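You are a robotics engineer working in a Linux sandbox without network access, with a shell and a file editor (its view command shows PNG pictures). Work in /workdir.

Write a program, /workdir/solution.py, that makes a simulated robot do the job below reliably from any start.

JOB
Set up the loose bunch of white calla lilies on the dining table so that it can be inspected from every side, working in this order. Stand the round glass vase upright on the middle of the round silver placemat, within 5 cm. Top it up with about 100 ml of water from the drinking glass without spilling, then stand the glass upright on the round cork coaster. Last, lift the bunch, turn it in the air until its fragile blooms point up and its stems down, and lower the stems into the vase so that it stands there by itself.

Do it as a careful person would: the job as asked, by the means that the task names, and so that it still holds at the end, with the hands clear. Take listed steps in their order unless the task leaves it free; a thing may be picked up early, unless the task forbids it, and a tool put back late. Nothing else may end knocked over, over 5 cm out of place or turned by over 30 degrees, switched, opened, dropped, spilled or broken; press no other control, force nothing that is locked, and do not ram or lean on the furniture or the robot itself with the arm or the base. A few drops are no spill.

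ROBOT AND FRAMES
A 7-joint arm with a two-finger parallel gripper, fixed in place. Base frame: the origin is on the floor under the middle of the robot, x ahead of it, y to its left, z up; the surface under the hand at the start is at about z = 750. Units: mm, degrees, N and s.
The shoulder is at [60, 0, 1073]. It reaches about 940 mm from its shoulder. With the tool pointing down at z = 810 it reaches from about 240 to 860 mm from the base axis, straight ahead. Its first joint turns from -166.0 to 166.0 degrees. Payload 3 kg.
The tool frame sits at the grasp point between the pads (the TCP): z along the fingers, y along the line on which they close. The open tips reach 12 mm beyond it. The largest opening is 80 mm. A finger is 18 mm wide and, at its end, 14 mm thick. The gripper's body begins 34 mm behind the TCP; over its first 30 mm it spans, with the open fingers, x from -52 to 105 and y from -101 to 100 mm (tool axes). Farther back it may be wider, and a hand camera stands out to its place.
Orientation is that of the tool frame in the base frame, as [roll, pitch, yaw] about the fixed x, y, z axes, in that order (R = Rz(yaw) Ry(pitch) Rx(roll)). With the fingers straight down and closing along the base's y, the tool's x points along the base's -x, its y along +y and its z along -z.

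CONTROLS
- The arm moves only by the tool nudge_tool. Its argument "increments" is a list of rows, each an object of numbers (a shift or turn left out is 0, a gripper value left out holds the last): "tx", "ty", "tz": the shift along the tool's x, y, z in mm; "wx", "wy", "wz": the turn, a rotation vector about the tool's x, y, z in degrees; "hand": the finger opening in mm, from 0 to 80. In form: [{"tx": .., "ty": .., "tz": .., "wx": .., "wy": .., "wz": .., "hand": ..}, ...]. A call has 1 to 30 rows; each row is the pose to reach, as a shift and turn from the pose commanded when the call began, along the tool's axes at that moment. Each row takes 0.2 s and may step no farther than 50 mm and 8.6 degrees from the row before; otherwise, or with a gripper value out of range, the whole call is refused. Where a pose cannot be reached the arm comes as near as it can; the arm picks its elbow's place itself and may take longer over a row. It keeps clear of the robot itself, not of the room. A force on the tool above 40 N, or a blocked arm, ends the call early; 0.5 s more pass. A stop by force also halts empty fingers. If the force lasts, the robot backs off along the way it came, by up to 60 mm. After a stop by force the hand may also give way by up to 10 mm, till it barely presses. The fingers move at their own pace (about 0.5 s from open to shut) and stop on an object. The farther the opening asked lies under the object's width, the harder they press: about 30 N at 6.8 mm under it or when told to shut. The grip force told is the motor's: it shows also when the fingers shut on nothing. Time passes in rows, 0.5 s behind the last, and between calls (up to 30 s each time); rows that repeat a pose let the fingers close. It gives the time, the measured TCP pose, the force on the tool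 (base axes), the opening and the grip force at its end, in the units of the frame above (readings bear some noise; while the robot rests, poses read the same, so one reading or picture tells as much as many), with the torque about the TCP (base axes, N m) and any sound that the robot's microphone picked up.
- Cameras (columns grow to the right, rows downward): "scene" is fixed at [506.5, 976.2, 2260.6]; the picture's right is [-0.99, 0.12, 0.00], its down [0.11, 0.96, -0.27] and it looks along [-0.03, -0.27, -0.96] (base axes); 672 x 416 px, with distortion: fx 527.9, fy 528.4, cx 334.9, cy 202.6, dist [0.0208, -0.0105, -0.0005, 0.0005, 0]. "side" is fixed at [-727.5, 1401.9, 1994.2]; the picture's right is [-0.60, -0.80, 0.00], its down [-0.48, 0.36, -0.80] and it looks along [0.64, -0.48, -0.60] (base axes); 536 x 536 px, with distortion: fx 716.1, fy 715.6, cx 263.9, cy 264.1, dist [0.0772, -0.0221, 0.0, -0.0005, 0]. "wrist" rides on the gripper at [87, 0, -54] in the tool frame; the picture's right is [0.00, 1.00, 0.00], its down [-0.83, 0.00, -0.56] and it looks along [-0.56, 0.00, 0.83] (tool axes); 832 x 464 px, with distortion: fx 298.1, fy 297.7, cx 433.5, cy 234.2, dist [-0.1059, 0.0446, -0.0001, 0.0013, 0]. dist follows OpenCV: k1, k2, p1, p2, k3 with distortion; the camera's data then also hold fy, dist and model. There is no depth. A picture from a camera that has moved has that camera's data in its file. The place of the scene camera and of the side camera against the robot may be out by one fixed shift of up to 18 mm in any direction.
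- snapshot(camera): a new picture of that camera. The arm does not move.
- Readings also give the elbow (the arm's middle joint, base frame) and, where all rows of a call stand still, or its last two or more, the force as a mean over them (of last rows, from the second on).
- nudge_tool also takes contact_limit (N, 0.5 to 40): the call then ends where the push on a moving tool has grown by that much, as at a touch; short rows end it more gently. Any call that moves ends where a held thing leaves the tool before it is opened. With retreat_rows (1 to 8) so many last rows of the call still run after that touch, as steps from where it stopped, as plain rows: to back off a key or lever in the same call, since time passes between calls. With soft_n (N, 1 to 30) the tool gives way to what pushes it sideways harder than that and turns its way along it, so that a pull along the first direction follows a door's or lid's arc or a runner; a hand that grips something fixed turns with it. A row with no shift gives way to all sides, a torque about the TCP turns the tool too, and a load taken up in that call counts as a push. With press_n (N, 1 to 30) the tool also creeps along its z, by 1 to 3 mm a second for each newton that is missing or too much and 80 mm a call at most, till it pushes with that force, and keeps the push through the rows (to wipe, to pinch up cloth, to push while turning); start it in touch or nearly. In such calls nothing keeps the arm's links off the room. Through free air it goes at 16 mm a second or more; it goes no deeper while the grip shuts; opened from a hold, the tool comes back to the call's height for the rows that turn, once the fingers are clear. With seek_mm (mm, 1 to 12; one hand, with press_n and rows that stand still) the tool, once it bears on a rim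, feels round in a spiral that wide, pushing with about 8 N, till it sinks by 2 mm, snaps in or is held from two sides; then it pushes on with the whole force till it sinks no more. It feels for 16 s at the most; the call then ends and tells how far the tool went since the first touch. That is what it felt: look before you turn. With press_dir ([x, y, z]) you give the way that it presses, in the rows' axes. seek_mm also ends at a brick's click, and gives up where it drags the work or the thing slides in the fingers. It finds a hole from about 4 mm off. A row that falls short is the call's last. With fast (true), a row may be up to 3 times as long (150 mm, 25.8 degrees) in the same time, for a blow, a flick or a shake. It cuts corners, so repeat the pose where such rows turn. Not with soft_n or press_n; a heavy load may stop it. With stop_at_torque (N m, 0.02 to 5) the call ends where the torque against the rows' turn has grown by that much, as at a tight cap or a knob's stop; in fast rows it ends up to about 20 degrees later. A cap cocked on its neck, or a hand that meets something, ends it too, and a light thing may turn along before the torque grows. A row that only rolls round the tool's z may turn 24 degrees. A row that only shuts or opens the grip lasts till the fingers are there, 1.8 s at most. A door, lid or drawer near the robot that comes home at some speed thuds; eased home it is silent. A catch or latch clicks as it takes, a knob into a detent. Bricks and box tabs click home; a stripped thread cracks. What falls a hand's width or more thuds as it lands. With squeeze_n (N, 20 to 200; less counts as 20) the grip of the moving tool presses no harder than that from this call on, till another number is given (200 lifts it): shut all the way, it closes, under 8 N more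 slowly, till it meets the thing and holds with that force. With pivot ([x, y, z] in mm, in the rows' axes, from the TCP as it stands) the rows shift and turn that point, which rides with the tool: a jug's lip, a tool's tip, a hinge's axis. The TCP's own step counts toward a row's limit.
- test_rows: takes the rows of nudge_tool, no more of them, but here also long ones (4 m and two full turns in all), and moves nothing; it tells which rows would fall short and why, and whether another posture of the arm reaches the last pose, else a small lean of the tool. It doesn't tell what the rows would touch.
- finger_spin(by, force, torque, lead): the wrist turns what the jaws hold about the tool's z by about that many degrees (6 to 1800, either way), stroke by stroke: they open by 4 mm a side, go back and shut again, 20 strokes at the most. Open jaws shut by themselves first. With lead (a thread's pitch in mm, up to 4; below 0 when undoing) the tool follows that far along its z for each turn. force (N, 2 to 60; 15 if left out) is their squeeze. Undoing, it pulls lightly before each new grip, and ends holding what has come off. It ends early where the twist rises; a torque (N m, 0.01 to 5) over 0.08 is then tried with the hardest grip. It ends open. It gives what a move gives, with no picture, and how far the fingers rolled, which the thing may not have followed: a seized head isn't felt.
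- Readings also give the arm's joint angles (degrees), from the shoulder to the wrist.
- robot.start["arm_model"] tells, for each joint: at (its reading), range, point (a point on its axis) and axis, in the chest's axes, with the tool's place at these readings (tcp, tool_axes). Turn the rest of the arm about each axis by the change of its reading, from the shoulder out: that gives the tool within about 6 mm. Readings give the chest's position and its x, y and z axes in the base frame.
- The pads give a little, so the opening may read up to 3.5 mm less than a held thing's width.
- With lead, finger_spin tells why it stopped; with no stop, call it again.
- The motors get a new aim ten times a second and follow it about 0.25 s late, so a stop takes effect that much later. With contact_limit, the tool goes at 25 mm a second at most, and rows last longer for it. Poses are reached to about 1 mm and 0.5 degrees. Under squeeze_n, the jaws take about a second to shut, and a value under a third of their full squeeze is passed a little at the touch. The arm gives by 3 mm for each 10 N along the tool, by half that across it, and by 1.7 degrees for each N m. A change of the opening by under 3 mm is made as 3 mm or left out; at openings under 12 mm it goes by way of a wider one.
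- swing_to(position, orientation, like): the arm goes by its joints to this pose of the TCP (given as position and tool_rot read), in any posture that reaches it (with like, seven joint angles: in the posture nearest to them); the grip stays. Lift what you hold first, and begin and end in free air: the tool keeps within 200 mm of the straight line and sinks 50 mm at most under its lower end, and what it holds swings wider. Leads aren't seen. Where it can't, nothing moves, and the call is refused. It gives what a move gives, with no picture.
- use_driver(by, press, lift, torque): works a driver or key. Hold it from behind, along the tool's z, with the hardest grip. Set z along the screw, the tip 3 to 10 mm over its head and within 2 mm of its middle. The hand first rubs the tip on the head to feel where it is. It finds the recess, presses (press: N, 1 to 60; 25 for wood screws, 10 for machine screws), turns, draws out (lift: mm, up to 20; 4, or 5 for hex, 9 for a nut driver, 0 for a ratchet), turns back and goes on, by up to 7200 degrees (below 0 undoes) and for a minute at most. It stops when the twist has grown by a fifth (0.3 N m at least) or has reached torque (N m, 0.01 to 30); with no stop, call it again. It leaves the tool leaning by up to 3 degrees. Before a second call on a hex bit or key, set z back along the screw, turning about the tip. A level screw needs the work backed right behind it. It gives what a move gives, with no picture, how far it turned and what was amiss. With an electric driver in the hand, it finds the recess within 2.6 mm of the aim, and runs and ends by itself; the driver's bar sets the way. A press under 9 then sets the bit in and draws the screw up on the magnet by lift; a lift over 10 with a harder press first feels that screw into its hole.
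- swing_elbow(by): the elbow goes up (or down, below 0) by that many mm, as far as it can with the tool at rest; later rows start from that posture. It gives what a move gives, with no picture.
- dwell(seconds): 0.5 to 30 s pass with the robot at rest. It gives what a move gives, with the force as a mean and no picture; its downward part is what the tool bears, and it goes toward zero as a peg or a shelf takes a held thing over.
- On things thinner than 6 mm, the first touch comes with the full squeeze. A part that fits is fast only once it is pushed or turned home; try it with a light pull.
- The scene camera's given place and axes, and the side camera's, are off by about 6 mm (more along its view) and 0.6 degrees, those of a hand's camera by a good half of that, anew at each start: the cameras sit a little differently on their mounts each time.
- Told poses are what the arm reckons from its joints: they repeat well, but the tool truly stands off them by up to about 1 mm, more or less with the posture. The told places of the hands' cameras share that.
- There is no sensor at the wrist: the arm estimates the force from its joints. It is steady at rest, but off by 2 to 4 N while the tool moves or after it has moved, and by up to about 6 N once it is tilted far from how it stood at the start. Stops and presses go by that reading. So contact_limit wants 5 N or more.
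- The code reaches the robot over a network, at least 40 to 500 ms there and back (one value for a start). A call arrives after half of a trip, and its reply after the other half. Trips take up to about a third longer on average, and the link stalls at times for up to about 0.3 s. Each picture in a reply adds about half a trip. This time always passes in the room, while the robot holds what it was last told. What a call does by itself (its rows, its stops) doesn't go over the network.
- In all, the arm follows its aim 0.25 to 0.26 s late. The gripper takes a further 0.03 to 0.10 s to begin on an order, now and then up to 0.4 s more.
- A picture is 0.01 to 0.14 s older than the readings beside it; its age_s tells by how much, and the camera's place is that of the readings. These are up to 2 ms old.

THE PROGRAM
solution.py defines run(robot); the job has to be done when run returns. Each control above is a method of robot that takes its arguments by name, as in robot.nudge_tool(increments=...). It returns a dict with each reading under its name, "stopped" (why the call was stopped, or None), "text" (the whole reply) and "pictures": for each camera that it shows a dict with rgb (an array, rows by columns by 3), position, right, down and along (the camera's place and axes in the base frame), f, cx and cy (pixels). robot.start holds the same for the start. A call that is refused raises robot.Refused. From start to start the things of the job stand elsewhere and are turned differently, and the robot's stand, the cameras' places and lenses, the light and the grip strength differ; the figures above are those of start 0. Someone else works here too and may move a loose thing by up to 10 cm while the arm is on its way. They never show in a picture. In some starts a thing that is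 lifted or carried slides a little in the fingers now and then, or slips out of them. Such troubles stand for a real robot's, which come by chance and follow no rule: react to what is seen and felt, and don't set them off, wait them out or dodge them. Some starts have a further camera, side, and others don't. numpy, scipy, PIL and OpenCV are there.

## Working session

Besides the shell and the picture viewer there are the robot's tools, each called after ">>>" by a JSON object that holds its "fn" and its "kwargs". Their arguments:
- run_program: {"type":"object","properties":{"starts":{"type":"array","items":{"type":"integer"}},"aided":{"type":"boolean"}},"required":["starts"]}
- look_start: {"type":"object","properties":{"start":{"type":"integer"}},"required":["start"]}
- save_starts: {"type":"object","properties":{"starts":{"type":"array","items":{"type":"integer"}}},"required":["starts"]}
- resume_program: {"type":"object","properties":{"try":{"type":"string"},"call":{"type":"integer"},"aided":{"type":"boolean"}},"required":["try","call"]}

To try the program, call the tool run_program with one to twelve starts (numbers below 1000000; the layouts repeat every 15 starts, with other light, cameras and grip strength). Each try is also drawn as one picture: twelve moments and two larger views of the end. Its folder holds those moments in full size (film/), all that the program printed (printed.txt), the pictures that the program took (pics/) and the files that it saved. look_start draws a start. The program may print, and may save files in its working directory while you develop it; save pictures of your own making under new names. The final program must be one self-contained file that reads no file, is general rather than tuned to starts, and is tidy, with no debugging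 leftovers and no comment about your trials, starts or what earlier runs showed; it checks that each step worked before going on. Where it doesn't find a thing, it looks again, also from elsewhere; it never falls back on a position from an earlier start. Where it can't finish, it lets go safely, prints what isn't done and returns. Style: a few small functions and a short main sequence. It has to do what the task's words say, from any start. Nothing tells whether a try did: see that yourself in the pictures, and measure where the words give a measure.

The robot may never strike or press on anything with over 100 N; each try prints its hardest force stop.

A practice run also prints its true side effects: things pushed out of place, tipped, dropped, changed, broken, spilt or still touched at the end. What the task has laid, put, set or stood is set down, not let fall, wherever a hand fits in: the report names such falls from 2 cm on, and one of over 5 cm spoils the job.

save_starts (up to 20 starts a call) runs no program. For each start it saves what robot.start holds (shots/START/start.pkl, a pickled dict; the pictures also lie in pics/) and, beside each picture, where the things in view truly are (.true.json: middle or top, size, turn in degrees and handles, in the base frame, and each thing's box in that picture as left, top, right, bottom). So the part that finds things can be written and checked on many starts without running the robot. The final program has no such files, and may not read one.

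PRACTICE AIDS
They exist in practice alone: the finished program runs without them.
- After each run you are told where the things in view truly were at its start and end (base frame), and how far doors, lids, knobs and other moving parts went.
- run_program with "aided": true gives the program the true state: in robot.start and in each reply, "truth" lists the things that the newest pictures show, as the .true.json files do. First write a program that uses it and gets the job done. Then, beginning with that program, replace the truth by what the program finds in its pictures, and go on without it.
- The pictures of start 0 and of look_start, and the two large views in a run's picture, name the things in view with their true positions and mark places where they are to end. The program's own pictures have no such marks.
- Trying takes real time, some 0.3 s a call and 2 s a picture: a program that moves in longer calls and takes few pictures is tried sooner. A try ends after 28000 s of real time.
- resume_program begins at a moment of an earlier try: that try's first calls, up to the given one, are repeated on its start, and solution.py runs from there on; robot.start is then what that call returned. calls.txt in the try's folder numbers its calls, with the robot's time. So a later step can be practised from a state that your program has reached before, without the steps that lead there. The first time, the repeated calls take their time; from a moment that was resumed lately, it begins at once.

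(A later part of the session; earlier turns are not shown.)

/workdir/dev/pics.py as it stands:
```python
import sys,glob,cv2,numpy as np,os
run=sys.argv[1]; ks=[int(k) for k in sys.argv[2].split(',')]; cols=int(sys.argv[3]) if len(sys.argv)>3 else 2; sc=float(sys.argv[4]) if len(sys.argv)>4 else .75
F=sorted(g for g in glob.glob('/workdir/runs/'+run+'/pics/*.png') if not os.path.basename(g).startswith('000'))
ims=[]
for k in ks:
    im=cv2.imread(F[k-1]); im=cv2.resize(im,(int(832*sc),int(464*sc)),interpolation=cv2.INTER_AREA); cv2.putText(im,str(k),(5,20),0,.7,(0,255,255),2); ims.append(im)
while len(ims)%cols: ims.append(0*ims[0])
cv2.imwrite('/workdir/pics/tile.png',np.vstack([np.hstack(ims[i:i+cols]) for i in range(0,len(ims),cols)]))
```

>>> {"fn": "run_program", "kwargs": {"starts": [68,69,70,71,73,74,75,76,77,87,102,117]}}

```text
start 68: the program ran to its end; ended at 383 s after 225 calls; force stops 0; side effects: none; picture: runs/055_start68/film.png
truly, at the start (base frame, mm): glass vase middle [260.0, 500.0, 805.0], turned -90.0 degrees; round placemat middle [566.0, 484.0, 751.0], turned -90.0 degrees; drinking glass middle [254.0, 293.0, 805.0], turned -105.0 degrees; cork coaster middle [79.0, 346.0, 753.0], turned 18.0 degrees; calla lily bunch middle [349.0, 842.0, 903.0], turned -90.0 degrees; glass vase top [260.0, 500.0, 757.0], turned -90.0 degrees
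truly, at the end (base frame, mm): glass vase middle [561.0, 451.0, 806.0], turned -117.0 degrees; round placemat middle [566.0, 484.0, 751.0], turned -90.0 degrees; drinking glass middle [80.0, 345.0, 811.0], turned -104.0 degrees; cork coaster middle [79.0, 346.0, 753.0], turned 18.0 degrees; calla lily bunch middle [560.0, 464.0, 911.0], turned -69.0 degrees; glass vase top [561.0, 451.0, 759.0], turned -117.0 degrees
truly, parts that move: dial turns from 0 (shut) to 355 (open) degrees: 0 at the start, 0 to 0 on the way, 0 at the end; escape key slides from 0 (shut) to 2 (open) mm: -0 at the start, -0 to -0 on the way, -0 at the end; grave key slides from 0 (shut) to 2 (open) mm: -0 at the start, -0 to -0 on the way, -0 at the end; dim key slides from 0 (shut) to 2 (open) mm: -0 at the start, -0 to -0 on the way, -0 at the end; 1 key slides from 0 (shut) to 2 (open) mm: -0 at the start, -0 to -0 on the way, -0 at the end; tab key slides from 0 (shut) to 2 (open) mm: -0 at the start, -0 to -0 on the way, -0 at the end; bright key slides from 0 (shut) to 2 (open) mm: -0 at the start, -0 to -0 on the way, -0 at the end; 2 key slides from 0 (shut) to 2 (open) mm: -0 at the start, -0 to -0 on the way, -0 at the end
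Done; 94 ml went into the vase.
water [139, 45] slip {'vase': '0mm 0°', 'glass': '2mm 1°', 'bunch': '0mm 5°'} pics 87

start 69: the program ran to its end; ended at 964 s after 499 calls; force stops 0; side effects: none; picture: runs/055_start69/film.png
truly, at the start (base frame, mm): glass vase middle [260.0, 500.0, 805.0], turned -90.0 degrees; round placemat middle [566.0, 484.0, 751.0], turned -90.0 degrees; drinking glass middle [259.0, 362.0, 805.0], turned -43.0 degrees; cork coaster middle [84.0, 404.0, 753.0], turned -136.0 degrees; calla lily bunch middle [349.0, 842.0, 903.0], turned -90.0 degrees; glass vase top [260.0, 500.0, 757.0], turned -90.0 degrees
truly, at the end (base frame, mm): glass vase middle [572.0, 450.0, 806.0], turned -116.0 degrees; round placemat middle [566.0, 484.0, 751.0], turned -90.0 degrees; drinking glass middle [83.0, 407.0, 811.0], turned -45.0 degrees; cork coaster middle [84.0, 404.0, 753.0], turned -136.0 degrees; calla lily bunch middle [303.0, 894.0, 863.0], turned -97.0 degrees; glass vase top [572.0, 450.0, 759.0], turned -116.0 degrees; microphone head middle [-250.0, 930.0, 892.0], turned to 0.0 degrees (shut 0.0, open 60.0); USB stick middle [-100.0, 850.0, 754.0], turned -90.0 degrees; clicker next button middle [-100.0, 920.0, 768.0], slid to -0.0 (shut 0.0, open 2.0); clicker back button middle [-100.0, 944.0, 768.0], slid to -0.0 (shut 0.0, open 2.0); notebook middle [-90.0, 680.0, 756.0], turned -170.0 degrees; slide clicker middle [-100.0, 950.0, 759.0], turned -90.0 degrees; desk microphone middle [-250.0, 930.0, 813.0], turned -90.0 degrees; microphone mute button middle [-270.0, 964.0, 767.0], slid to -0.0 (shut 0.0, open 2.0); pen middle [-70.0, 535.0, 755.0], turned 12.0 degrees; speaker notes middle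 [-330.0, 705.0, 750.0], its own corners [[-266.0, 817.0, 750.0], [-405.0, 809.0, 750.0], [-394.0, 594.0, 750.0], [-254.0, 601.0, 750.0]], 100% lying open
truly, parts that move: laptop lid turns from 0 (shut) to 105 (open) degrees: 101.5 at the start, 101.5 to 101.6 on the way, 101.6 at the end; dial turns from 0 (shut) to 355 (open) degrees: 0 at the start, 0 to 0 on the way, 0 at the end; escape key slides from 0 (shut) to 2 (open) mm: -0 at the start, -0 to -0 on the way, -0 at the end; grave key slides from 0 (shut) to 2 (open) mm: -0 at the start, -0 to -0 on the way, -0 at the end; dim key slides from 0 (shut) to 2 (open) mm: -0 at the start, -0 to -0 on the way, -0 at the end; 1 key slides from 0 (shut) to 2 (open) mm: -0 at the start, -0 to -0 on the way, -0 at the end; tab key slides from 0 (shut) to 2 (open) mm: -0 at the start, -0 to -0 on the way, -0 at the end; bright key slides from 0 (shut) to 2 (open) mm: -0 at the start, -0 to -0 on the way, -0 at the end
Trying again: the glass has slipped in the fingers.
Trying again: the bunch has slipped in the fingers.
Trying again: the bunch is not to be seen standing anywhere.
Trying again: the bunch is not to be seen standing anywhere.
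Trying again: the bunch is not to be seen standing anywhere.
Trying again: the bunch is not to be seen standing anywhere.
Trying again: the bunch is no longer where it was.
Trying again: the bunch is no longer where it was.
Trying again: the bunch is not to be seen standing anywhere.
Trying again: the bunch is not to be seen standing anywhere.
Not done: stand the bunch in the vase
water [156, 53] slip {'vase': '0mm 0°', 'glass': '7mm 1°', 'bunch': '13mm 57°'} pics 178

start 70: the program ran to its end; ended at 513 s after 294 calls; force stops 0; side effects: none; picture: runs/055_start70/film.png
truly, at the start (base frame, mm): glass vase middle [500.0, -160.0, 805.0], turned 180.0 degrees; round placemat middle [484.0, -466.0, 751.0], turned -180.0 degrees; drinking glass middle [326.0, -155.0, 805.0], turned 18.0 degrees; cork coaster middle [388.0, 12.0, 753.0], turned -42.0 degrees; calla lily bunch middle [842.0, -249.0, 903.0], turned 180.0 degrees; glass vase top [500.0, -160.0, 757.0], turned 180.0 degrees; dial middle [310.0, 190.0, 798.0], turned to 0.0 degrees (shut 0.0, open 355.0); kitchen timer middle [310.0, 190.0, 767.0], turned 90.0 degrees; mobile phone middle [425.0, 200.0, 754.0], turned 111.0 degrees; pen middle [535.0, 170.0, 755.0], turned -78.0 degrees
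truly, at the end (base frame, mm): glass vase middle [449.0, -482.0, 806.0], turned 148.0 degrees; round placemat middle [484.0, -466.0, 751.0], turned 180.0 degrees; drinking glass middle [389.0, 15.0, 811.0], turned 23.0 degrees; cork coaster middle [388.0, 12.0, 753.0], turned -42.0 degrees; calla lily bunch middle [463.0, -480.0, 911.0], turned -176.0 degrees; glass vase top [449.0, -482.0, 759.0], turned 148.0 degrees; dial middle [310.0, 190.0, 798.0], turned to 0.0 degrees (shut 0.0, open 355.0); pen middle [535.0, 170.0, 755.0], turned -78.0 degrees; mobile phone middle [425.0, 200.0, 754.0], turned 111.0 degrees; kitchen timer middle [310.0, 190.0, 767.0], turned 90.0 degrees; notebook middle [680.0, 190.0, 756.0], turned 100.0 degrees; water jug middle [370.0, 420.0, 855.0], turned 20.0 degrees
truly, parts that move: dial turns from 0 (shut) to 355 (open) degrees: 0 at the start, 0 to 0 on the way, 0 at the end; laptop lid turns from 0 (shut) to 105 (open) degrees: 101.5 at the start, 101.5 to 101.5 on the way, 101.5 at the end; escape key slides from 0 (shut) to 2 (open) mm: -0 at the start, -0 to -0 on the way, -0 at the end; grave key slides from 0 (shut) to 2 (open) mm: -0 at the start, -0 to -0 on the way, -0 at the end; dim key slides from 0 (shut) to 2 (open) mm: -0 at the start, -0 to -0 on the way, -0 at the end; 1 key slides from 0 (shut) to 2 (open) mm: -0 at the start, -0 to -0 on the way, -0 at the end; tab key slides from 0 (shut) to 2 (open) mm: -0 at the start, -0 to -0 on the way, -0 at the end; bright key slides from 0 (shut) to 2 (open) mm: -0 at the start, -0 to -0 on the way, -0 at the end
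Trying again: the bunch has slipped in the fingers.
Done; 100 ml went into the vase.
water [138, 37] slip {'vase': '0mm 0°', 'glass': '1mm 4°', 'bunch': '0mm 4°'} pics 115

start 71: the program ran to its end; ended at 340 s after 205 calls; force stops 0; side effects: none; picture: runs/055_start71/film.png
truly, at the start (base frame, mm): glass vase middle [310.0, 500.0, 805.0], turned -90.0 degrees; round placemat middle [616.0, 484.0, 751.0], turned -90.0 degrees; drinking glass middle [356.0, 308.0, 805.0], turned 96.0 degrees; cork coaster middle [170.0, 303.0, 753.0], turned 86.0 degrees; calla lily bunch middle [399.0, 842.0, 903.0], turned -90.0 degrees; glass vase top [310.0, 500.0, 757.0], turned -90.0 degrees
truly, at the end (base frame, mm): glass vase middle [616.0, 450.0, 806.0], turned -115.0 degrees; round placemat middle [616.0, 484.0, 751.0], turned -90.0 degrees; drinking glass middle [171.0, 305.0, 811.0], turned 127.0 degrees; cork coaster middle [170.0, 303.0, 753.0], turned 86.0 degrees; calla lily bunch middle [608.0, 463.0, 911.0], turned -72.0 degrees; glass vase top [616.0, 450.0, 759.0], turned -115.0 degrees; dial middle [-40.0, 310.0, 798.0], turned to 0.0 degrees (shut 0.0, open 355.0); kitchen timer middle [-40.0, 310.0, 767.0], turned 180.0 degrees
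truly, parts that move: dial turns from 0 (shut) to 355 (open) degrees: 0 at the start, 0 to 0 on the way, 0 at the end; escape key slides from 0 (shut) to 2 (open) mm: -0 at the start, -0 to -0 on the way, -0 at the end; grave key slides from 0 (shut) to 2 (open) mm: -0 at the start, -0 to -0 on the way, -0 at the end; dim key slides from 0 (shut) to 2 (open) mm: -0 at the start, -0 to -0 on the way, -0 at the end; 1 key slides from 0 (shut) to 2 (open) mm: -0 at the start, -0 to -0 on the way, -0 at the end; tab key slides from 0 (shut) to 2 (open) mm: -0 at the start, -0 to -0 on the way, -0 at the end; bright key slides from 0 (shut) to 2 (open) mm: -0 at the start, -0 to -0 on the way, -0 at the end; 2 key slides from 0 (shut) to 2 (open) mm: -0 at the start, -0 to -0 on the way, -0 at the end
Done; 108 ml went into the vase.
water [149, 41] slip {'vase': '0mm 0°', 'glass': '2mm 0°', 'bunch': '1mm 4°'} pics 80

start 73: the program ran to its end; ended at 404 s after 236 calls; force stops 0; side effects: none; picture: runs/055_start73/film.png
truly, at the start (base frame, mm): glass vase middle [260.0, 500.0, 805.0], turned -90.0 degrees; round placemat middle [566.0, 484.0, 751.0], turned -90.0 degrees; drinking glass middle [114.0, 465.0, 805.0], turned 114.0 degrees; cork coaster middle [148.0, 284.0, 753.0], turned -136.0 degrees; calla lily bunch middle [349.0, 842.0, 903.0], turned -90.0 degrees; glass vase top [260.0, 500.0, 757.0], turned -90.0 degrees
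truly, at the end (base frame, mm): glass vase middle [563.0, 451.0, 806.0], turned -115.0 degrees; round placemat middle [566.0, 484.0, 751.0], turned -90.0 degrees; drinking glass middle [150.0, 284.0, 811.0], turned 114.0 degrees; cork coaster middle [148.0, 284.0, 753.0], turned -136.0 degrees; calla lily bunch middle [559.0, 463.0, 911.0], turned -65.0 degrees; glass vase top [563.0, 451.0, 759.0], turned -115.0 degrees
truly, parts that move: dial turns from 0 (shut) to 355 (open) degrees: 0 at the start, 0 to 0 on the way, 0 at the end; escape key slides from 0 (shut) to 2 (open) mm: -0 at the start, -0 to -0 on the way, -0 at the end; grave key slides from 0 (shut) to 2 (open) mm: -0 at the start, -0 to -0 on the way, -0 at the end; dim key slides from 0 (shut) to 2 (open) mm: -0 at the start, -0 to -0 on the way, -0 at the end; 1 key slides from 0 (shut) to 2 (open) mm: -0 at the start, -0 to -0 on the way, -0 at the end; tab key slides from 0 (shut) to 2 (open) mm: -0 at the start, -0 to -0 on the way, -0 at the end; bright key slides from 0 (shut) to 2 (open) mm: -0 at the start, -0 to -0 on the way, -0 at the end; 2 key slides from 0 (shut) to 2 (open) mm: -0 at the start, -0 to -0 on the way, -0 at the end
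Done; 99 ml went into the vase.
water [142, 42] slip {'vase': '0mm 0°', 'glass': '2mm 0°', 'bunch': '1mm 5°'} pics 95

start 74: the program ran to its end; ended at 364 s after 202 calls; force stops 0; side effects: none; picture: runs/055_start74/film.png
truly, at the start (base frame, mm): glass vase middle [160.0, 500.0, 805.0], turned -90.0 degrees; round placemat middle [466.0, 484.0, 751.0], turned -90.0 degrees; drinking glass middle [151.0, 372.0, 805.0], turned -176.0 degrees; cork coaster middle [29.0, 334.0, 753.0], turned 155.0 degrees; calla lily bunch middle [249.0, 842.0, 903.0], turned -90.0 degrees; pen middle [-170.0, 535.0, 755.0], turned 12.0 degrees; dial middle [-190.0, 310.0, 798.0], turned to 0.0 degrees (shut 0.0, open 355.0); mobile phone middle [-200.0, 425.0, 754.0], turned -159.0 degrees; kitchen timer middle [-190.0, 310.0, 767.0], turned 180.0 degrees; notebook middle [-190.0, 680.0, 756.0], turned -170.0 degrees
truly, at the end (base frame, mm): glass vase middle [462.0, 449.0, 806.0], turned -121.0 degrees; round placemat middle [466.0, 484.0, 751.0], turned -90.0 degrees; drinking glass middle [29.0, 332.0, 811.0], turned -176.0 degrees; cork coaster middle [29.0, 334.0, 753.0], turned 156.0 degrees; calla lily bunch middle [461.0, 460.0, 911.0], turned -70.0 degrees; glass vase top [461.0, 449.0, 759.0], turned -121.0 degrees
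truly, parts that move: dial turns from 0 (shut) to 355 (open) degrees: 0 at the start, 0 to 0 on the way, 0 at the end; escape key slides from 0 (shut) to 2 (open) mm: -0 at the start, -0 to -0 on the way, -0 at the end; grave key slides from 0 (shut) to 2 (open) mm: -0 at the start, -0 to -0 on the way, -0 at the end; dim key slides from 0 (shut) to 2 (open) mm: -0 at the start, -0 to -0 on the way, -0 at the end; 1 key slides from 0 (shut) to 2 (open) mm: -0 at the start, -0 to -0 on the way, -0 at the end; tab key slides from 0 (shut) to 2 (open) mm: -0 at the start, -0 to -0 on the way, -0 at the end; bright key slides from 0 (shut) to 2 (open) mm: -0 at the start, -0 to -0 on the way, -0 at the end; 2 key slides from 0 (shut) to 2 (open) mm: -0 at the start, -0 to -0 on the way, -0 at the end
Done; 97 ml went into the vase.
water [151, 54] slip {'vase': '0mm 0°', 'glass': '2mm 1°', 'bunch': '0mm 5°'} pics 76

start 75: the program ran to its end; ended at 325 s after 223 calls; force stops 0; side effects: none; picture: runs/055_start75/film.png
truly, at the start (base frame, mm): glass vase middle [310.0, 500.0, 805.0], turned -90.0 degrees; round placemat middle [616.0, 484.0, 751.0], turned -90.0 degrees; drinking glass middle [178.0, 259.0, 805.0], turned -179.0 degrees; cork coaster middle [136.0, 401.0, 753.0], turned -156.0 degrees; calla lily bunch middle [399.0, 842.0, 903.0], turned -90.0 degrees; glass vase top [310.0, 500.0, 757.0], turned -90.0 degrees
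truly, at the end (base frame, mm): glass vase middle [611.0, 449.0, 806.0], turned -114.0 degrees; round placemat middle [616.0, 484.0, 751.0], turned -90.0 degrees; drinking glass middle [136.0, 403.0, 811.0], turned -180.0 degrees; cork coaster middle [136.0, 401.0, 753.0], turned -156.0 degrees; calla lily bunch middle [613.0, 462.0, 911.0], turned -77.0 degrees; glass vase top [611.0, 449.0, 759.0], turned -114.0 degrees
truly, parts that move: laptop lid turns from 0 (shut) to 105 (open) degrees: 101.5 at the start, 101.5 to 101.5 on the way, 101.5 at the end; dial turns from 0 (shut) to 355 (open) degrees: 0 at the start, 0 to 0 on the way, 0 at the end; escape key slides from 0 (shut) to 2 (open) mm: -0 at the start, -0 to -0 on the way, -0 at the end; grave key slides from 0 (shut) to 2 (open) mm: -0 at the start, -0 to -0 on the way, -0 at the end; dim key slides from 0 (shut) to 2 (open) mm: -0 at the start, -0 to -0 on the way, -0 at the end; 1 key slides from 0 (shut) to 2 (open) mm: -0 at the start, -0 to -0 on the way, -0 at the end; tab key slides from 0 (shut) to 2 (open) mm: -0 at the start, -0 to -0 on the way, -0 at the end; bright key slides from 0 (shut) to 2 (open) mm: -0 at the start, -0 to -0 on the way, -0 at the end
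Done; 92 ml went into the vase.
water [158, 66] slip {'vase': '0mm 0°', 'glass': '2mm 1°', 'bunch': '2mm 7°'} pics 88

start 76: the program ran to its end; ended at 327 s after 223 calls; force stops 0; side effects: none; picture: runs/055_start76/film.png
truly, at the start (base frame, mm): glass vase middle [260.0, 550.0, 805.0], turned -90.0 degrees; round placemat middle [566.0, 534.0, 751.0], turned -90.0 degrees; drinking glass middle [262.0, 411.0, 805.0], turned 7.0 degrees; cork coaster middle [93.0, 424.0, 753.0], turned 134.0 degrees; calla lily bunch middle [349.0, 892.0, 903.0], turned -90.0 degrees; glass vase top [260.0, 550.0, 757.0], turned -90.0 degrees; dial middle [-90.0, 360.0, 798.0], turned to 0.0 degrees (shut 0.0, open 355.0)
truly, at the end (base frame, mm): glass vase middle [566.0, 505.0, 806.0], turned -115.0 degrees; round placemat middle [566.0, 534.0, 751.0], turned -90.0 degrees; drinking glass middle [96.0, 423.0, 811.0], turned 7.0 degrees; cork coaster middle [93.0, 424.0, 753.0], turned 134.0 degrees; calla lily bunch middle [564.0, 517.0, 911.0], turned -67.0 degrees; glass vase top [566.0, 505.0, 759.0], turned -115.0 degrees
truly, parts that move: dial turns from 0 (shut) to 355 (open) degrees: 0 at the start, 0 to 0 on the way, 0 at the end; laptop lid turns from 0 (shut) to 105 (open) degrees: 101.5 at the start, 101.5 to 101.5 on the way, 101.5 at the end; escape key slides from 0 (shut) to 2 (open) mm: -0 at the start, -0 to -0 on the way, -0 at the end; grave key slides from 0 (shut) to 2 (open) mm: -0 at the start, -0 to -0 on the way, -0 at the end; dim key slides from 0 (shut) to 2 (open) mm: -0 at the start, -0 to -0 on the way, -0 at the end; 1 key slides from 0 (shut) to 2 (open) mm: -0 at the start, -0 to -0 on the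 way, -0 at the end; tab key slides from 0 (shut) to 2 (open) mm: -0 at the start, -0 to -0 on the way, -0 at the end; bright key slides from 0 (shut) to 2 (open) mm: -0 at the start, -0 to -0 on the way, -0 at the end
Done; 101 ml went into the vase.
water [159, 58] slip {'vase': '0mm 0°', 'glass': '1mm 1°', 'bunch': '0mm 7°'} pics 88

start 77: the program ran to its end; ended at 501 s after 336 calls; force stops 0; side effects: none; picture: runs/055_start77/film.png
truly, at the start (base frame, mm): glass vase middle [210.0, 500.0, 805.0], turned -90.0 degrees; round placemat middle [516.0, 484.0, 751.0], turned -90.0 degrees; drinking glass middle [44.0, 427.0, 805.0], turned -70.0 degrees; cork coaster middle [120.0, 286.0, 753.0], turned -64.0 degrees; calla lily bunch middle [299.0, 842.0, 903.0], turned -90.0 degrees; glass vase top [210.0, 500.0, 757.0], turned -90.0 degrees
truly, at the end (base frame, mm): glass vase middle [516.0, 446.0, 806.0], turned -119.0 degrees; round placemat middle [516.0, 484.0, 751.0], turned -90.0 degrees; drinking glass middle [119.0, 286.0, 811.0], turned -94.0 degrees; cork coaster middle [120.0, 286.0, 753.0], turned -64.0 degrees; calla lily bunch middle [512.0, 458.0, 911.0], turned -64.0 degrees; glass vase top [516.0, 446.0, 759.0], turned -119.0 degrees; dial middle [-140.0, 310.0, 798.0], turned to 0.0 degrees (shut 0.0, open 355.0); kitchen timer middle [-140.0, 310.0, 767.0], turned 180.0 degrees
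truly, parts that move: dial turns from 0 (shut) to 355 (open) degrees: 0 at the start, 0 to 0 on the way, 0 at the end; laptop lid turns from 0 (shut) to 105 (open) degrees: 101.5 at the start, 101.5 to 101.5 on the way, 101.5 at the end; escape key slides from 0 (shut) to 2 (open) mm: -0 at the start, -0 to -0 on the way, -0 at the end; grave key slides from 0 (shut) to 2 (open) mm: -0 at the start, -0 to -0 on the way, -0 at the end; 1 key slides from 0 (shut) to 2 (open) mm: -0 at the start, -0 to -0 on the way, -0 at the end; tab key slides from 0 (shut) to 2 (open) mm: -0 at the start, -0 to -0 on the way, -0 at the end; 2 key slides from 0 (shut) to 2 (open) mm: -0 at the start, -0 to -0 on the way, -0 at the end; caps lock key slides from 0 (shut) to 2 (open) mm: -0 at the start, -0 to -0 on the way, -0 at the end
Trying again: the glass is not to be seen standing anywhere.
Trying again: the glass is not to be seen standing anywhere.
Trying again: the glass has slipped in the fingers.
Done; 98 ml went into the vase.
water [140, 42] slip {'vase': '0mm 0°', 'glass': '4mm 2°', 'bunch': '0mm 10°'} pics 128

start 87: the program ran to its end; ended at 345 s after 229 calls; force stops 0; side effects: none; picture: runs/055_start87/film.png
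truly, at the start (base frame, mm): glass vase middle [750.0, 160.0, 805.0], turned 0.0 degrees; round placemat middle [766.0, 466.0, 751.0], turned 0.0 degrees; drinking glass middle [944.0, -27.0, 805.0], turned 171.0 degrees; cork coaster middle [828.0, -59.0, 753.0], turned -165.0 degrees; calla lily bunch middle [408.0, 249.0, 903.0], turned 0.0 degrees; glass vase top [750.0, 160.0, 757.0], turned 0.0 degrees
truly, at the end (base frame, mm): glass vase middle [751.0, 438.0, 806.0], turned 22.0 degrees; round placemat middle [766.0, 466.0, 751.0], turned 0.0 degrees; drinking glass middle [825.0, -58.0, 811.0], turned -144.0 degrees; cork coaster middle [828.0, -59.0, 753.0], turned -165.0 degrees; calla lily bunch middle [783.0, 437.0, 912.0], turned 124.0 degrees; glass vase top [751.0, 438.0, 759.0], turned 22.0 degrees; pen middle [715.0, -170.0, 755.0], turned 102.0 degrees
truly, parts that move: dial turns from 0 (shut) to 355 (open) degrees: 0 at the start, 0 to 0 on the way, 0 at the end; escape key slides from 0 (shut) to 2 (open) mm: -0 at the start, -0 to -0 on the way, -0 at the end; grave key slides from 0 (shut) to 2 (open) mm: -0 at the start, -0 to -0 on the way, -0 at the end; dim key slides from 0 (shut) to 2 (open) mm: -0 at the start, -0 to -0 on the way, -0 at the end; 1 key slides from 0 (shut) to 2 (open) mm: -0 at the start, -0 to -0 on the way, -0 at the end; tab key slides from 0 (shut) to 2 (open) mm: -0 at the start, -0 to -0 on the way, -0 at the end; bright key slides from 0 (shut) to 2 (open) mm: -0 at the start, -0 to -0 on the way, -0 at the end; 2 key slides from 0 (shut) to 2 (open) mm: -0 at the start, -0 to -0 on the way, -0 at the end
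Done; 98 ml went into the vase.
water [140, 42] slip {'vase': '0mm 0°', 'glass': '1mm 1°', 'bunch': '0mm 17°'} pics 90

start 102: the program ran to its end; ended at 423 s after 285 calls; force stops 0; side effects: none; picture: runs/055_start102/film.png
truly, at the start (base frame, mm): glass vase middle [750.0, 160.0, 805.0], turned 0.0 degrees; round placemat middle [766.0, 466.0, 751.0], turned 0.0 degrees; drinking glass middle [944.0, -27.0, 805.0], turned 171.0 degrees; cork coaster middle [828.0, -59.0, 753.0], turned -165.0 degrees; calla lily bunch middle [408.0, 249.0, 903.0], turned 0.0 degrees; glass vase top [750.0, 160.0, 757.0], turned 0.0 degrees; microphone head middle [320.0, -350.0, 892.0], turned to 0.0 degrees (shut 0.0, open 60.0); clicker next button middle [330.0, -200.0, 768.0], slid to -0.0 (shut 0.0, open 2.0); clicker back button middle [306.0, -200.0, 768.0], slid to -0.0 (shut 0.0, open 2.0); slide clicker middle [300.0, -200.0, 759.0], turned 0.0 degrees; USB stick middle [400.0, -200.0, 754.0], turned 0.0 degrees; desk microphone middle [320.0, -350.0, 813.0], turned 0.0 degrees; microphone mute button middle [286.0, -370.0, 767.0], slid to -0.0 (shut 0.0, open 2.0); notebook middle [570.0, -190.0, 756.0], turned -80.0 degrees; ring light head middle [350.0, -600.0, 1133.0], turned to 0.0 degrees (shut 0.0, open 45.0)
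truly, at the end (base frame, mm): glass vase middle [751.0, 442.0, 806.0], turned 20.0 degrees; round placemat middle [766.0, 466.0, 751.0], turned 0.0 degrees; drinking glass middle [829.0, -62.0, 811.0], turned -145.0 degrees; cork coaster middle [828.0, -59.0, 753.0], turned -165.0 degrees; calla lily bunch middle [751.0, 427.0, 911.0], turned 97.0 degrees; glass vase top [751.0, 442.0, 759.0], turned 20.0 degrees; dial middle [940.0, -190.0, 798.0], turned to 0.0 degrees (shut 0.0, open 355.0); mobile phone middle [825.0, -200.0, 754.0], turned -69.0 degrees; pen middle [715.0, -170.0, 755.0], turned 102.0 degrees; kitchen timer middle [940.0, -190.0, 767.0], turned -90.0 degrees; water jug middle [880.0, -420.0, 855.0], turned -160.0 degrees; notebook middle [570.0, -190.0, 756.0], turned -80.0 degrees
truly, parts that move: microphone head turns from 0 (shut) to 60 (open) degrees: 0 at the start, 0 to 0 on the way, 0 at the end; clicker next button slides from 0 (shut) to 2 (open) mm: -0 at the start, -0 to -0 on the way, -0 at the end; clicker back button slides from 0 (shut) to 2 (open) mm: -0 at the start, -0 to -0 on the way, -0 at the end; microphone mute button slides from 0 (shut) to 2 (open) mm: -0 at the start, -0 to -0 on the way, -0 at the end; ring light head turns from 0 (shut) to 45 (open) degrees: 0 at the start, 0 to 0 on the way, 0 at the end; dial turns from 0 (shut) to 355 (open) degrees: 0 at the start, 0 to 0 on the way, 0 at the end; escape key slides from 0 (shut) to 2 (open) mm: -0 at the start, -0 to -0 on the way, -0 at the end; grave key slides from 0 (shut) to 2 (open) mm: -0 at the start, -0 to -0 on the way, -0 at the end
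Trying again: the glass is not to be seen standing anywhere.
Trying again: there is no clear way.
Done; 100 ml went into the vase.
water [135, 34] slip {'vase': '0mm 0°', 'glass': '2mm 0°', 'bunch': '0mm 10°'} pics 112

start 117: the program ran to its end; ended at 333 s after 210 calls; force stops 0; side effects: none; picture: runs/055_start117/film.png
truly, at the start (base frame, mm): glass vase middle [750.0, 160.0, 805.0], turned 0.0 degrees; round placemat middle [766.0, 466.0, 751.0], turned 0.0 degrees; drinking glass middle [944.0, -27.0, 805.0], turned 171.0 degrees; cork coaster middle [828.0, -59.0, 753.0], turned -165.0 degrees; calla lily bunch middle [408.0, 249.0, 903.0], turned 0.0 degrees; glass vase top [750.0, 160.0, 757.0], turned 0.0 degrees
truly, at the end (base frame, mm): glass vase middle [752.0, 432.0, 806.0], turned 20.0 degrees; round placemat middle [766.0, 466.0, 751.0], turned 0.0 degrees; drinking glass middle [831.0, -60.0, 811.0], turned -144.0 degrees; cork coaster middle [828.0, -59.0, 753.0], turned -165.0 degrees; calla lily bunch middle [753.0, 414.0, 911.0], turned 87.0 degrees; glass vase top [752.0, 432.0, 759.0], turned 20.0 degrees
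truly, parts that move: laptop lid turns from 0 (shut) to 105 (open) degrees: 101.5 at the start, 101.5 to 101.5 on the way, 101.5 at the end; dial turns from 0 (shut) to 355 (open) degrees: 0 at the start, 0 to 0 on the way, 0 at the end; escape key slides from 0 (shut) to 2 (open) mm: -0 at the start, -0 to -0 on the way, -0 at the end; grave key slides from 0 (shut) to 2 (open) mm: -0 at the start, -0 to -0 on the way, -0 at the end; dim key slides from 0 (shut) to 2 (open) mm: -0 at the start, -0 to -0 on the way, -0 at the end; 1 key slides from 0 (shut) to 2 (open) mm: -0 at the start, -0 to -0 on the way, -0 at the end; tab key slides from 0 (shut) to 2 (open) mm: -0 at the start, -0 to -0 on the way, -0 at the end; bright key slides from 0 (shut) to 2 (open) mm: -0 at the start, -0 to -0 on the way, -0 at the end
Done; 91 ml went into the vase.
water [140, 49] slip {'vase': '0mm 0°', 'glass': '1mm 0°', 'bunch': '0mm 4°'} pics 83
```

```bash
cd /workdir; grep -n 'held bunch\|bunch put_down\|STOP\|travel' runs/055_start69/trace.txt | cut -c1-170 | tail -32; echo; grep 'held bunch\|bunch put_down\|STOP' runs/055_start70/trace.txt | cut -c1-170; echo;  grep 'held bunch\|bunch put_down\|STOP\|in vase' runs/055_start87/trace.txt | cut -c1-170; cat dev/slips.py
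```

```text
38:travel t 32.8 best 20.2 az 68 grip [  0.   0. 105.] [ 45.  -7.  22. 134.   4.  53.  -3.]
62:travel t 111.3 best 13.5 az 150 grip [-5.  0. 56.] [ 51.  10. -27. 130.  57. 105.  32.]
80:travel t 174.1 best 13.5 az 150 grip [-5.  0. 56.] [ 51.  10. -27. 130.  57. 106.  32.]
147:travel t 369.4 best 8.3 az -90 grip [ 47.  40. 122.] [ 34.   5.  22. 124. 139.  43.  52.]
158:   held bunch t 392 call 217 pic 82 [ 47.   39.5 122. ] swing [ 4. -3.  1.] tilt 1.3 low -1 N 21.1
160:   held bunch t 395 call 219 pic 83 [ 47.   39.5 122. ] swing [ 4. -2.  1.] tilt 0.7 low 21 N 21.5
161:   held bunch t 398 call 221 pic 84 [ 45.5  43.8 134.3] swing [ -6.9 -56.1  -6.1] tilt 55.1 low 77 N 21.5
259:travel t 769.6 best 8.2 az -108 grip [ 47.  40. 123.] [ 23.  15.  42. 113.  93.  29. -99.]
276:travel t 821.1 best 7.6 az -122 grip [ 47.  40. 123.] [  19.   26.   60.  102.  145.    2. -148.]

   held bunch t 306 call 184 pic 73 [ 47.   39.5 122. ] swing [ 3. -2.  1.] tilt 0.9 low -1 N 39.1
   held bunch t 309 call 186 pic 74 [ 46.9  39.8 122.9] swing [  4.9 -15.    1.3] tilt 11.6 low 10 N 38.5
   held bunch t 313 call 188 pic 75 [ 46.8  40.1 123.8] swing [  4.9 -16.    1.3] tilt 10.2 low 84 N 38.9
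   held bunch t 316 call 190 pic 76 [ 46.8  40.1 123.8] swing [  4.9 -17.    1.4] tilt 10.9 low 143 N 38.7
   held bunch t 320 call 192 pic 77 [ 46.7  40.4 124.6] swing [  4.9 -17.    1.4] tilt 10.9 low 144 N 39.1
   held bunch t 324 call 194 pic 78 [ 46.7  40.4 124.6] swing [  4.8 -18.    1.4] tilt 11.9 low 144 N 39.4
   held bunch t 328 call 196 pic 79 [ 46.7  40.4 124.6] swing [  4.8 -18.    1.4] tilt 11.9 low 146 N 39.1
   held bunch t 332 call 198 pic 80 [ 46.7  40.4 124.6] swing [  4.8 -19.    1.5] tilt 12.7 low 146 N 39.7
   held bunch t 335 call 200 pic 81 [ 46.7  40.4 124.6] swing [  5.8 -25.    1.6] tilt 18.0 low 147 N 39.1
   held bunch t 338 call 202 pic 82 [ 46.7  40.4 124.6] swing [  5.8 -25.    1.6] tilt 18.3 low 149 N 39.1
   held bunch t 342 call 204 pic 83 [ 46.7  40.4 124.6] swing [  5.8 -25.    1.6] tilt 18.2 low 149 N 38.6
   held bunch t 346 call 206 pic 84 [ 46.7  40.4 124.6] swing [  5.8 -25.    1.6] tilt 17.9 low 147 N 39.1
   held bunch t 350 call 208 pic 85 [ 46.7  40.4 124.6] swing [  5.8 -25.    1.6] tilt 17.9 low 148 N 39.9
   held bunch t 354 call 210 pic 86 [ 46.7  40.4 124.6] swing [  5.8 -25.    1.6] tilt 18.3 low 148 N 38.8
   held bunch t 358 call 212 pic 87 [ 46.7  40.4 124.6] swing [  5.8 -25.    1.6] tilt 18.0 low 90 N 39.3
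   held bunch t 362 call 214 pic 88 [ 46.7  40.4 124.6] swing [  5.8 -25.    1.6] tilt 17.9 low 34 N 39.1
STOP bunch 367.1 stopped in row 16: the force on the tool changed by as much as was asked; the commanded po [ 828. -279.  898.] [2.5, -1.3, -3.3]
   held bunch t 371 call 217 pic 89 [ 46.7  40.4 124.6] swing [  6.1 -11.    1.8] tilt 6.6 low 5 N 39.0
   held bunch t 374 call 219 pic 90 [ 46.7  40.4 124.6] swing [ 6.2 -4.   1.4] tilt 1.5 low 1 N 38.9
   held bunch t 440 call 255 pic 100 [ 47.   39.5 122. ] swing [ 3. -1.  1.] tilt 0.2 low 0 N 39.6
   held bunch t 443 call 257 pic 101 [ 47.   39.5 122. ] swing [ 3. -2.  1.] tilt 1.0 low 19 N 39.5
   held bunch t 446 call 259 pic 102 [ 47.   39.5 122. ] swing [ 3. -1.  1.] tilt 1.0 low 80 N 38.7
   held bunch t 449 call 261 pic 103 [ 47.   39.5 122. ] swing [ 3. -1.  1.] tilt 0.3 low 137 N 39.3
   held bunch t 453 call 263 pic 104 [ 47.   39.5 122. ] swing [ 3. -1.  1.] tilt 0.2 low 138 N 39.0
   held bunch t 457 call 265 pic 105 [ 47.   39.5 122. ] swing [ 3. -2.  1.] tilt 1.0 low 136 N 39.1
   held bunch t 461 call 267 pic 106 [ 47.   39.5 122. ] swing [ 3. -2.  1.] tilt 0.2 low 139 N 38.5
   held bunch t 465 call 269 pic 107 [ 47.   39.5 122. ] swing [ 3. -2.  1.] tilt 0.2 low 139 N 39.0
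   held bunch t 469 call 271 pic 108 [ 47.   39.5 122. ] swing [ 3. -2.  1.] tilt 0.4 low 139 N 39.0
   held bunch t 472 call 273 pic 109 [ 47.   39.5 122. ] swing [ 3. -2.  1.] tilt 0.1 low 106 N 39.2
   held bunch t 474 call 275 pic 110 [ 47.   39.5 122. ] swing [ 3. -2.  1.] tilt 0.3 low 74 N 38.8
   held bunch t 477 call 277 pic 111 [ 47.   39.5 122. ] swing [ 3. -2.  1.] tilt 0.1 low 41 N 38.6
bunch put_down t 482.5 az -176 off [ 0.6  0.3 -0.8] [4.5, -0.5, -1.2]

   held bunch t 261 call 187 pic 76 [-14.5  52.  122. ] swing [-0. -1.  1.] tilt 1.2 low -1 N 21.1
   held bunch t 265 call 189 pic 77 [-14.5  52.  122. ] swing [ 10.9 -13.1  -0.1] tilt 9.0 low 13 N 20.7
   held bunch t 270 call 191 pic 78 [-14.5  52.  122. ] swing [ 11.8 -12.2  -1.3] tilt 6.8 low 85 N 21.1
   held bunch t 274 call 193 pic 79 [-14.5  52.  122. ] swing [ 12.  -13.    0.8] tilt 6.7 low 143 N 20.9
   held bunch t 279 call 195 pic 80 [-14.5  52.  122. ] swing [ 10.8 -12.2  -1.2] tilt 7.0 low 143 N 21.1
   held bunch t 283 call 197 pic 81 [-14.5  52.  122. ] swing [ 12.1 -10.9   1.6] tilt 4.2 low 146 N 21.6
   held bunch t 288 call 199 pic 82 [-14.5  52.  122. ] swing [ 12.1 -10.9   1.6] tilt 4.8 low 144 N 21.0
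   held bunch t 293 call 201 pic 83 [-14.5  52.  122. ] swing [ 12.2 -10.8   2.6] tilt 4.4 low 147 N 20.8
   held bunch t 297 call 203 pic 84 [-14.5  52.  122. ] swing [ 12.1 -11.8   2.7] tilt 5.4 low 120 N 20.5
   held bunch t 301 call 205 pic 85 [-14.5  52.  122. ] swing [ 12.  -11.9   1.7] tilt 6.1 low 85 N 21.2
   held bunch t 305 call 207 pic 86 [-14.5  52.  122. ] swing [ 12.  -11.9   1.7] tilt 5.3 low 50 N 21.5
STOP bunch 311.4 stopped in row 22: the force on the tool changed by as much as was asked; the commanded po [704. 413. 890.] [-4.1, -2.3, 5.5]
bunch put_down t 311.4 az 94 off [ 5.4 -9.6  8.9] [-4.1, -2.3, 5.5]
in vase True [727. 423. 759.] lean 23
import sys,re,glob
for f in sorted(sum([glob.glob('/workdir/runs/'+p+'/trace.txt') for p in sys.argv[1:]],[])):
    out=[]; last=None
    for l in open(f):
        m=re.match(r'\s+held (\w+) t (\d+) call (\d+) pic (\d+) \[(.*?)\] swing \[(.*?)\] tilt ([\d.]+) low (\S+) N (\S+)(.*)',l)
        if m:
            v=[float(x) for x in m[5].split()+m[6].split()]
            if not last or last[0]!=m[1]: out.append('\n  %s t%s N%.0f:'%(m[1],m[2],float(m[9]))); last=m[1],v
            elif max(abs(a-b) for a,b in zip(v,last[1]))>3.2:
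                out.append('[t%s p%s x%.0f z%.0f sw%.0f tilt%.0f low%s%s]'%(m[2],m[4],v[0],v[2],v[4],float(m[7]),m[8],re.sub(r'\s+',' ',m[10]).replace('| true','|').replace('.','').replace('[ ','[') if 'v' in sys.argv else '')); last=m[1],v
        elif re.match('STOP|MOVED',l): out.append(re.sub(r'stopped in.*po ','',re.sub(r'\s+',' ',l))[:90])
        elif 'put_down' in l: out.append('down '+re.sub(r'\s+',' ',re.search(r'off (\[.*?\])',l)[1]))
        elif 'in vase' in l: out.append(l.split(']')[-1].strip())
    print(f.split('/')[3],' '.join(out))
```

```bash
cd /workdir; grep -n 'locate glass\|^survey' runs/055_start77/trace.txt | cut -c1-150 | head -50; echo; grep -n 'locate glass\|^survey\|travel' runs/055_start102/trace.txt | cut -c1-150 | head -40
```

```text
20:   locate glass 2 [ 41. 423. 750.] 0.29
21:   locate glass 3 [ 41. 423. 750.] 0.29
22:   locate glass 3 [836. 227. 750.] 0.32
23:   locate glass 3 [836. 227. 750.] 0.32
24:   locate glass 3 [846. 207. 750.] 0.30
25:   locate glass 3 [821. 164. 750.] 0.28
26:   locate glass 3 [821. 163. 750.] 0.28
27:   locate glass 3 [740.  75. 750.] 0.36
31:   locate glass 2 [ 43. 425. 750.] 0.25
32:   locate glass 3 [779. 182. 750.] 0.31
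33:   locate glass 3 [838. 196. 750.] 0.26
35:   locate glass 3 [832. 201. 750.] 0.30
37:   locate glass 3 [214. 292. 750.] 0.39
38:survey t 56.3 pic 21 ma [513. 480. 750.] co [119. 284. 750.] va [210. 497. 750.] gl [214. 292. 750.] cpu 4
45:survey t 63.4 pic 24 bu [296. 829. 750.] cpu 2
77:   locate glass 2 [175. 308. 750.] 0.32
78:   locate glass 3 [175. 308. 750.] 0.32
79:   locate glass 3 [ 43. 426. 752.] 0.38
80:   locate glass 3 [120. 286. 752.] 0.33
81:   locate glass 3 [912. 284. 752.] 0.21
82:   locate glass 3 [835. 196. 752.] 0.33
83:   locate glass 3 [806. 201. 752.] 0.24
84:   locate glass 3 [ 84. 321. 752.] 0.30
88:   locate glass 2 [194. 329. 750.] 0.31
89:   locate glass 3 [235. 314. 750.] 0.34
91:   locate glass 3 [238. 314. 752.] 0.35
92:   locate glass 3 [ 44. 427. 752.] 0.40
93:survey t 154.2 pic 42 ma [516. 485. 750.] co [122. 286. 750.] va [516. 446. 752.] gl [ 43. 426. 750.] cpu 3
95:survey t 161.7 pic 44 bu [298. 828. 750.] cpu 1
110:   locate glass 2 [ 41. 430. 750.] 0.44
111:survey t 220.9 pic 51 ma [516. 485. 750.] co [118. 285. 750.] va [517. 446. 752.] gl [ 41. 430. 750.] cpu 1
113:survey t 226.7 pic 53 bu [297. 829. 750.] cpu 1
180:   locate glass 2 [117. 285. 756.] 0.35
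182:   locate glass 3 [117. 286. 756.] 0.53
183:survey t 403.7 pic 105 ma [513. 485. 750.] co [120. 284. 750.] va [515. 446. 752.] gl [117. 286. 756.] cpu 1
185:survey t 410.5 pic 107 bu [297. 828. 750.] cpu 1
214:   locate glass 2 [118. 286. 756.] 0.58
216:survey t 500.5 pic 128 ma [514. 481. 750.] co [121. 287. 750.] gl [118. 286. 756.] cpu 1

19:   locate glass 2 [542. 229. 750.] 0.28
20:   locate glass 3 [544. 230. 750.] 0.28
21:   locate glass 3 [297. 314. 750.] 0.31
22:   locate glass 3 [824.  48. 750.] 0.27
23:   locate glass 3 [392. 659. 750.] 0.29
24:   locate glass 3 [1086.  732.  750.] 0.44
25:survey t 27.9 pic 12 ma [765. 469. 750.] co [826. -55. 750.] va [750. 163. 750.] gl [1086.  732.  750.] cpu 7
32:survey t 32.7 pic 15 bu [424. 249. 750.] cpu 2
44:travel t 38.6 best 7.3 az 13 grip [  0.   0. 105.] [ -19.   22.   37.  102.  -16.   55. -170.]
65:   locate glass 2 [1063.  668.  750.] 0.17
66:   locate glass 3 [1105.  757.  750.] 0.20
67:   locate glass 3 [786.  82. 752.] 0.28
68:   locate glass 3 [387. 662. 752.] 0.26
69:   locate glass 3 [387. 662. 752.] 0.26
70:   locate glass 3 [677. 708. 752.] 0.28
71:   locate glass 3 [1053.  826.  752.] 0.35
73:   locate glass 3 [358. 658. 752.] 0.28
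77:   locate glass 2 [1136.  811.  750.] 0.18
78:   locate glass 3 [1137.  813.  750.] 0.23
79:   locate glass 3 [766. 105. 752.] 0.32
81:   locate glass 3 [1036.  834.  752.] 0.28
82:   locate glass 3 [1035.  831.  752.] 0.36
83:   locate glass 3 [1079.  721.  752.] 0.39
84:   locate glass 3 [1043.  782.  752.] 0.39
85:survey t 136.5 pic 36 ma [766. 467. 750.] co [828. -53. 750.] va [750. 443. 752.] gl [1045.  788.  750.] cpu 5
87:survey t 141.5 pic 38 bu [421. 250. 750.] cpu 1
91:   locate glass 2 [936. 821. 750.] 0.27
92:   locate glass 3 [962. 822. 750.] 0.27
93:   locate glass 3 [816.  45. 752.] 0.36
94:   locate glass 3 [939. -27. 752.] 0.36
95:   locate glass 3 [943. -28. 752.] 0.45
96:survey t 162.7 pic 44 ma [772. 462. 750.] co [829. -61. 750.] va [752. 441. 752.] gl [941. -28. 750.] cpu 4
98:survey t 169.0 pic 46 bu [422. 247. 750.] cpu 1
99:travel t 183.8 best 2.1 az 30 grip [-5.  0. 56.] [-14.  38.   6.  87. 110.  40.  50.]
157:   locate glass 2 [778.  43. 756.] 0.31
158:   locate glass 3 [829. -65. 756.] 0.45
159:survey t 314.8 pic 90 ma [768. 466. 750.] co [831. -60. 750.] va [752. 443. 752.] gl [829. -65. 756.] cpu 1
161:survey t 319.6 pic 92 bu [422. 246. 750.] cpu 1
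162:travel t 328.5 best 5.6 az 0 grip [-14.  52. 122.] [-64. -45. 128.  92. -41. 111. -42.]
189:   locate glass 2 [833. -61. 756.] 0.46
```

```bash
cd /workdir; python3 dev/pics.py 055_start77 5,6,7,8 2 0.9; cp pics/tile.png pics/tile_a.png; python3 dev/pics.py 055_start102 6,7,8,10,12,44 2 0.9; cp pics/tile.png pics/tile_b.png
```

```text
(no output)
```

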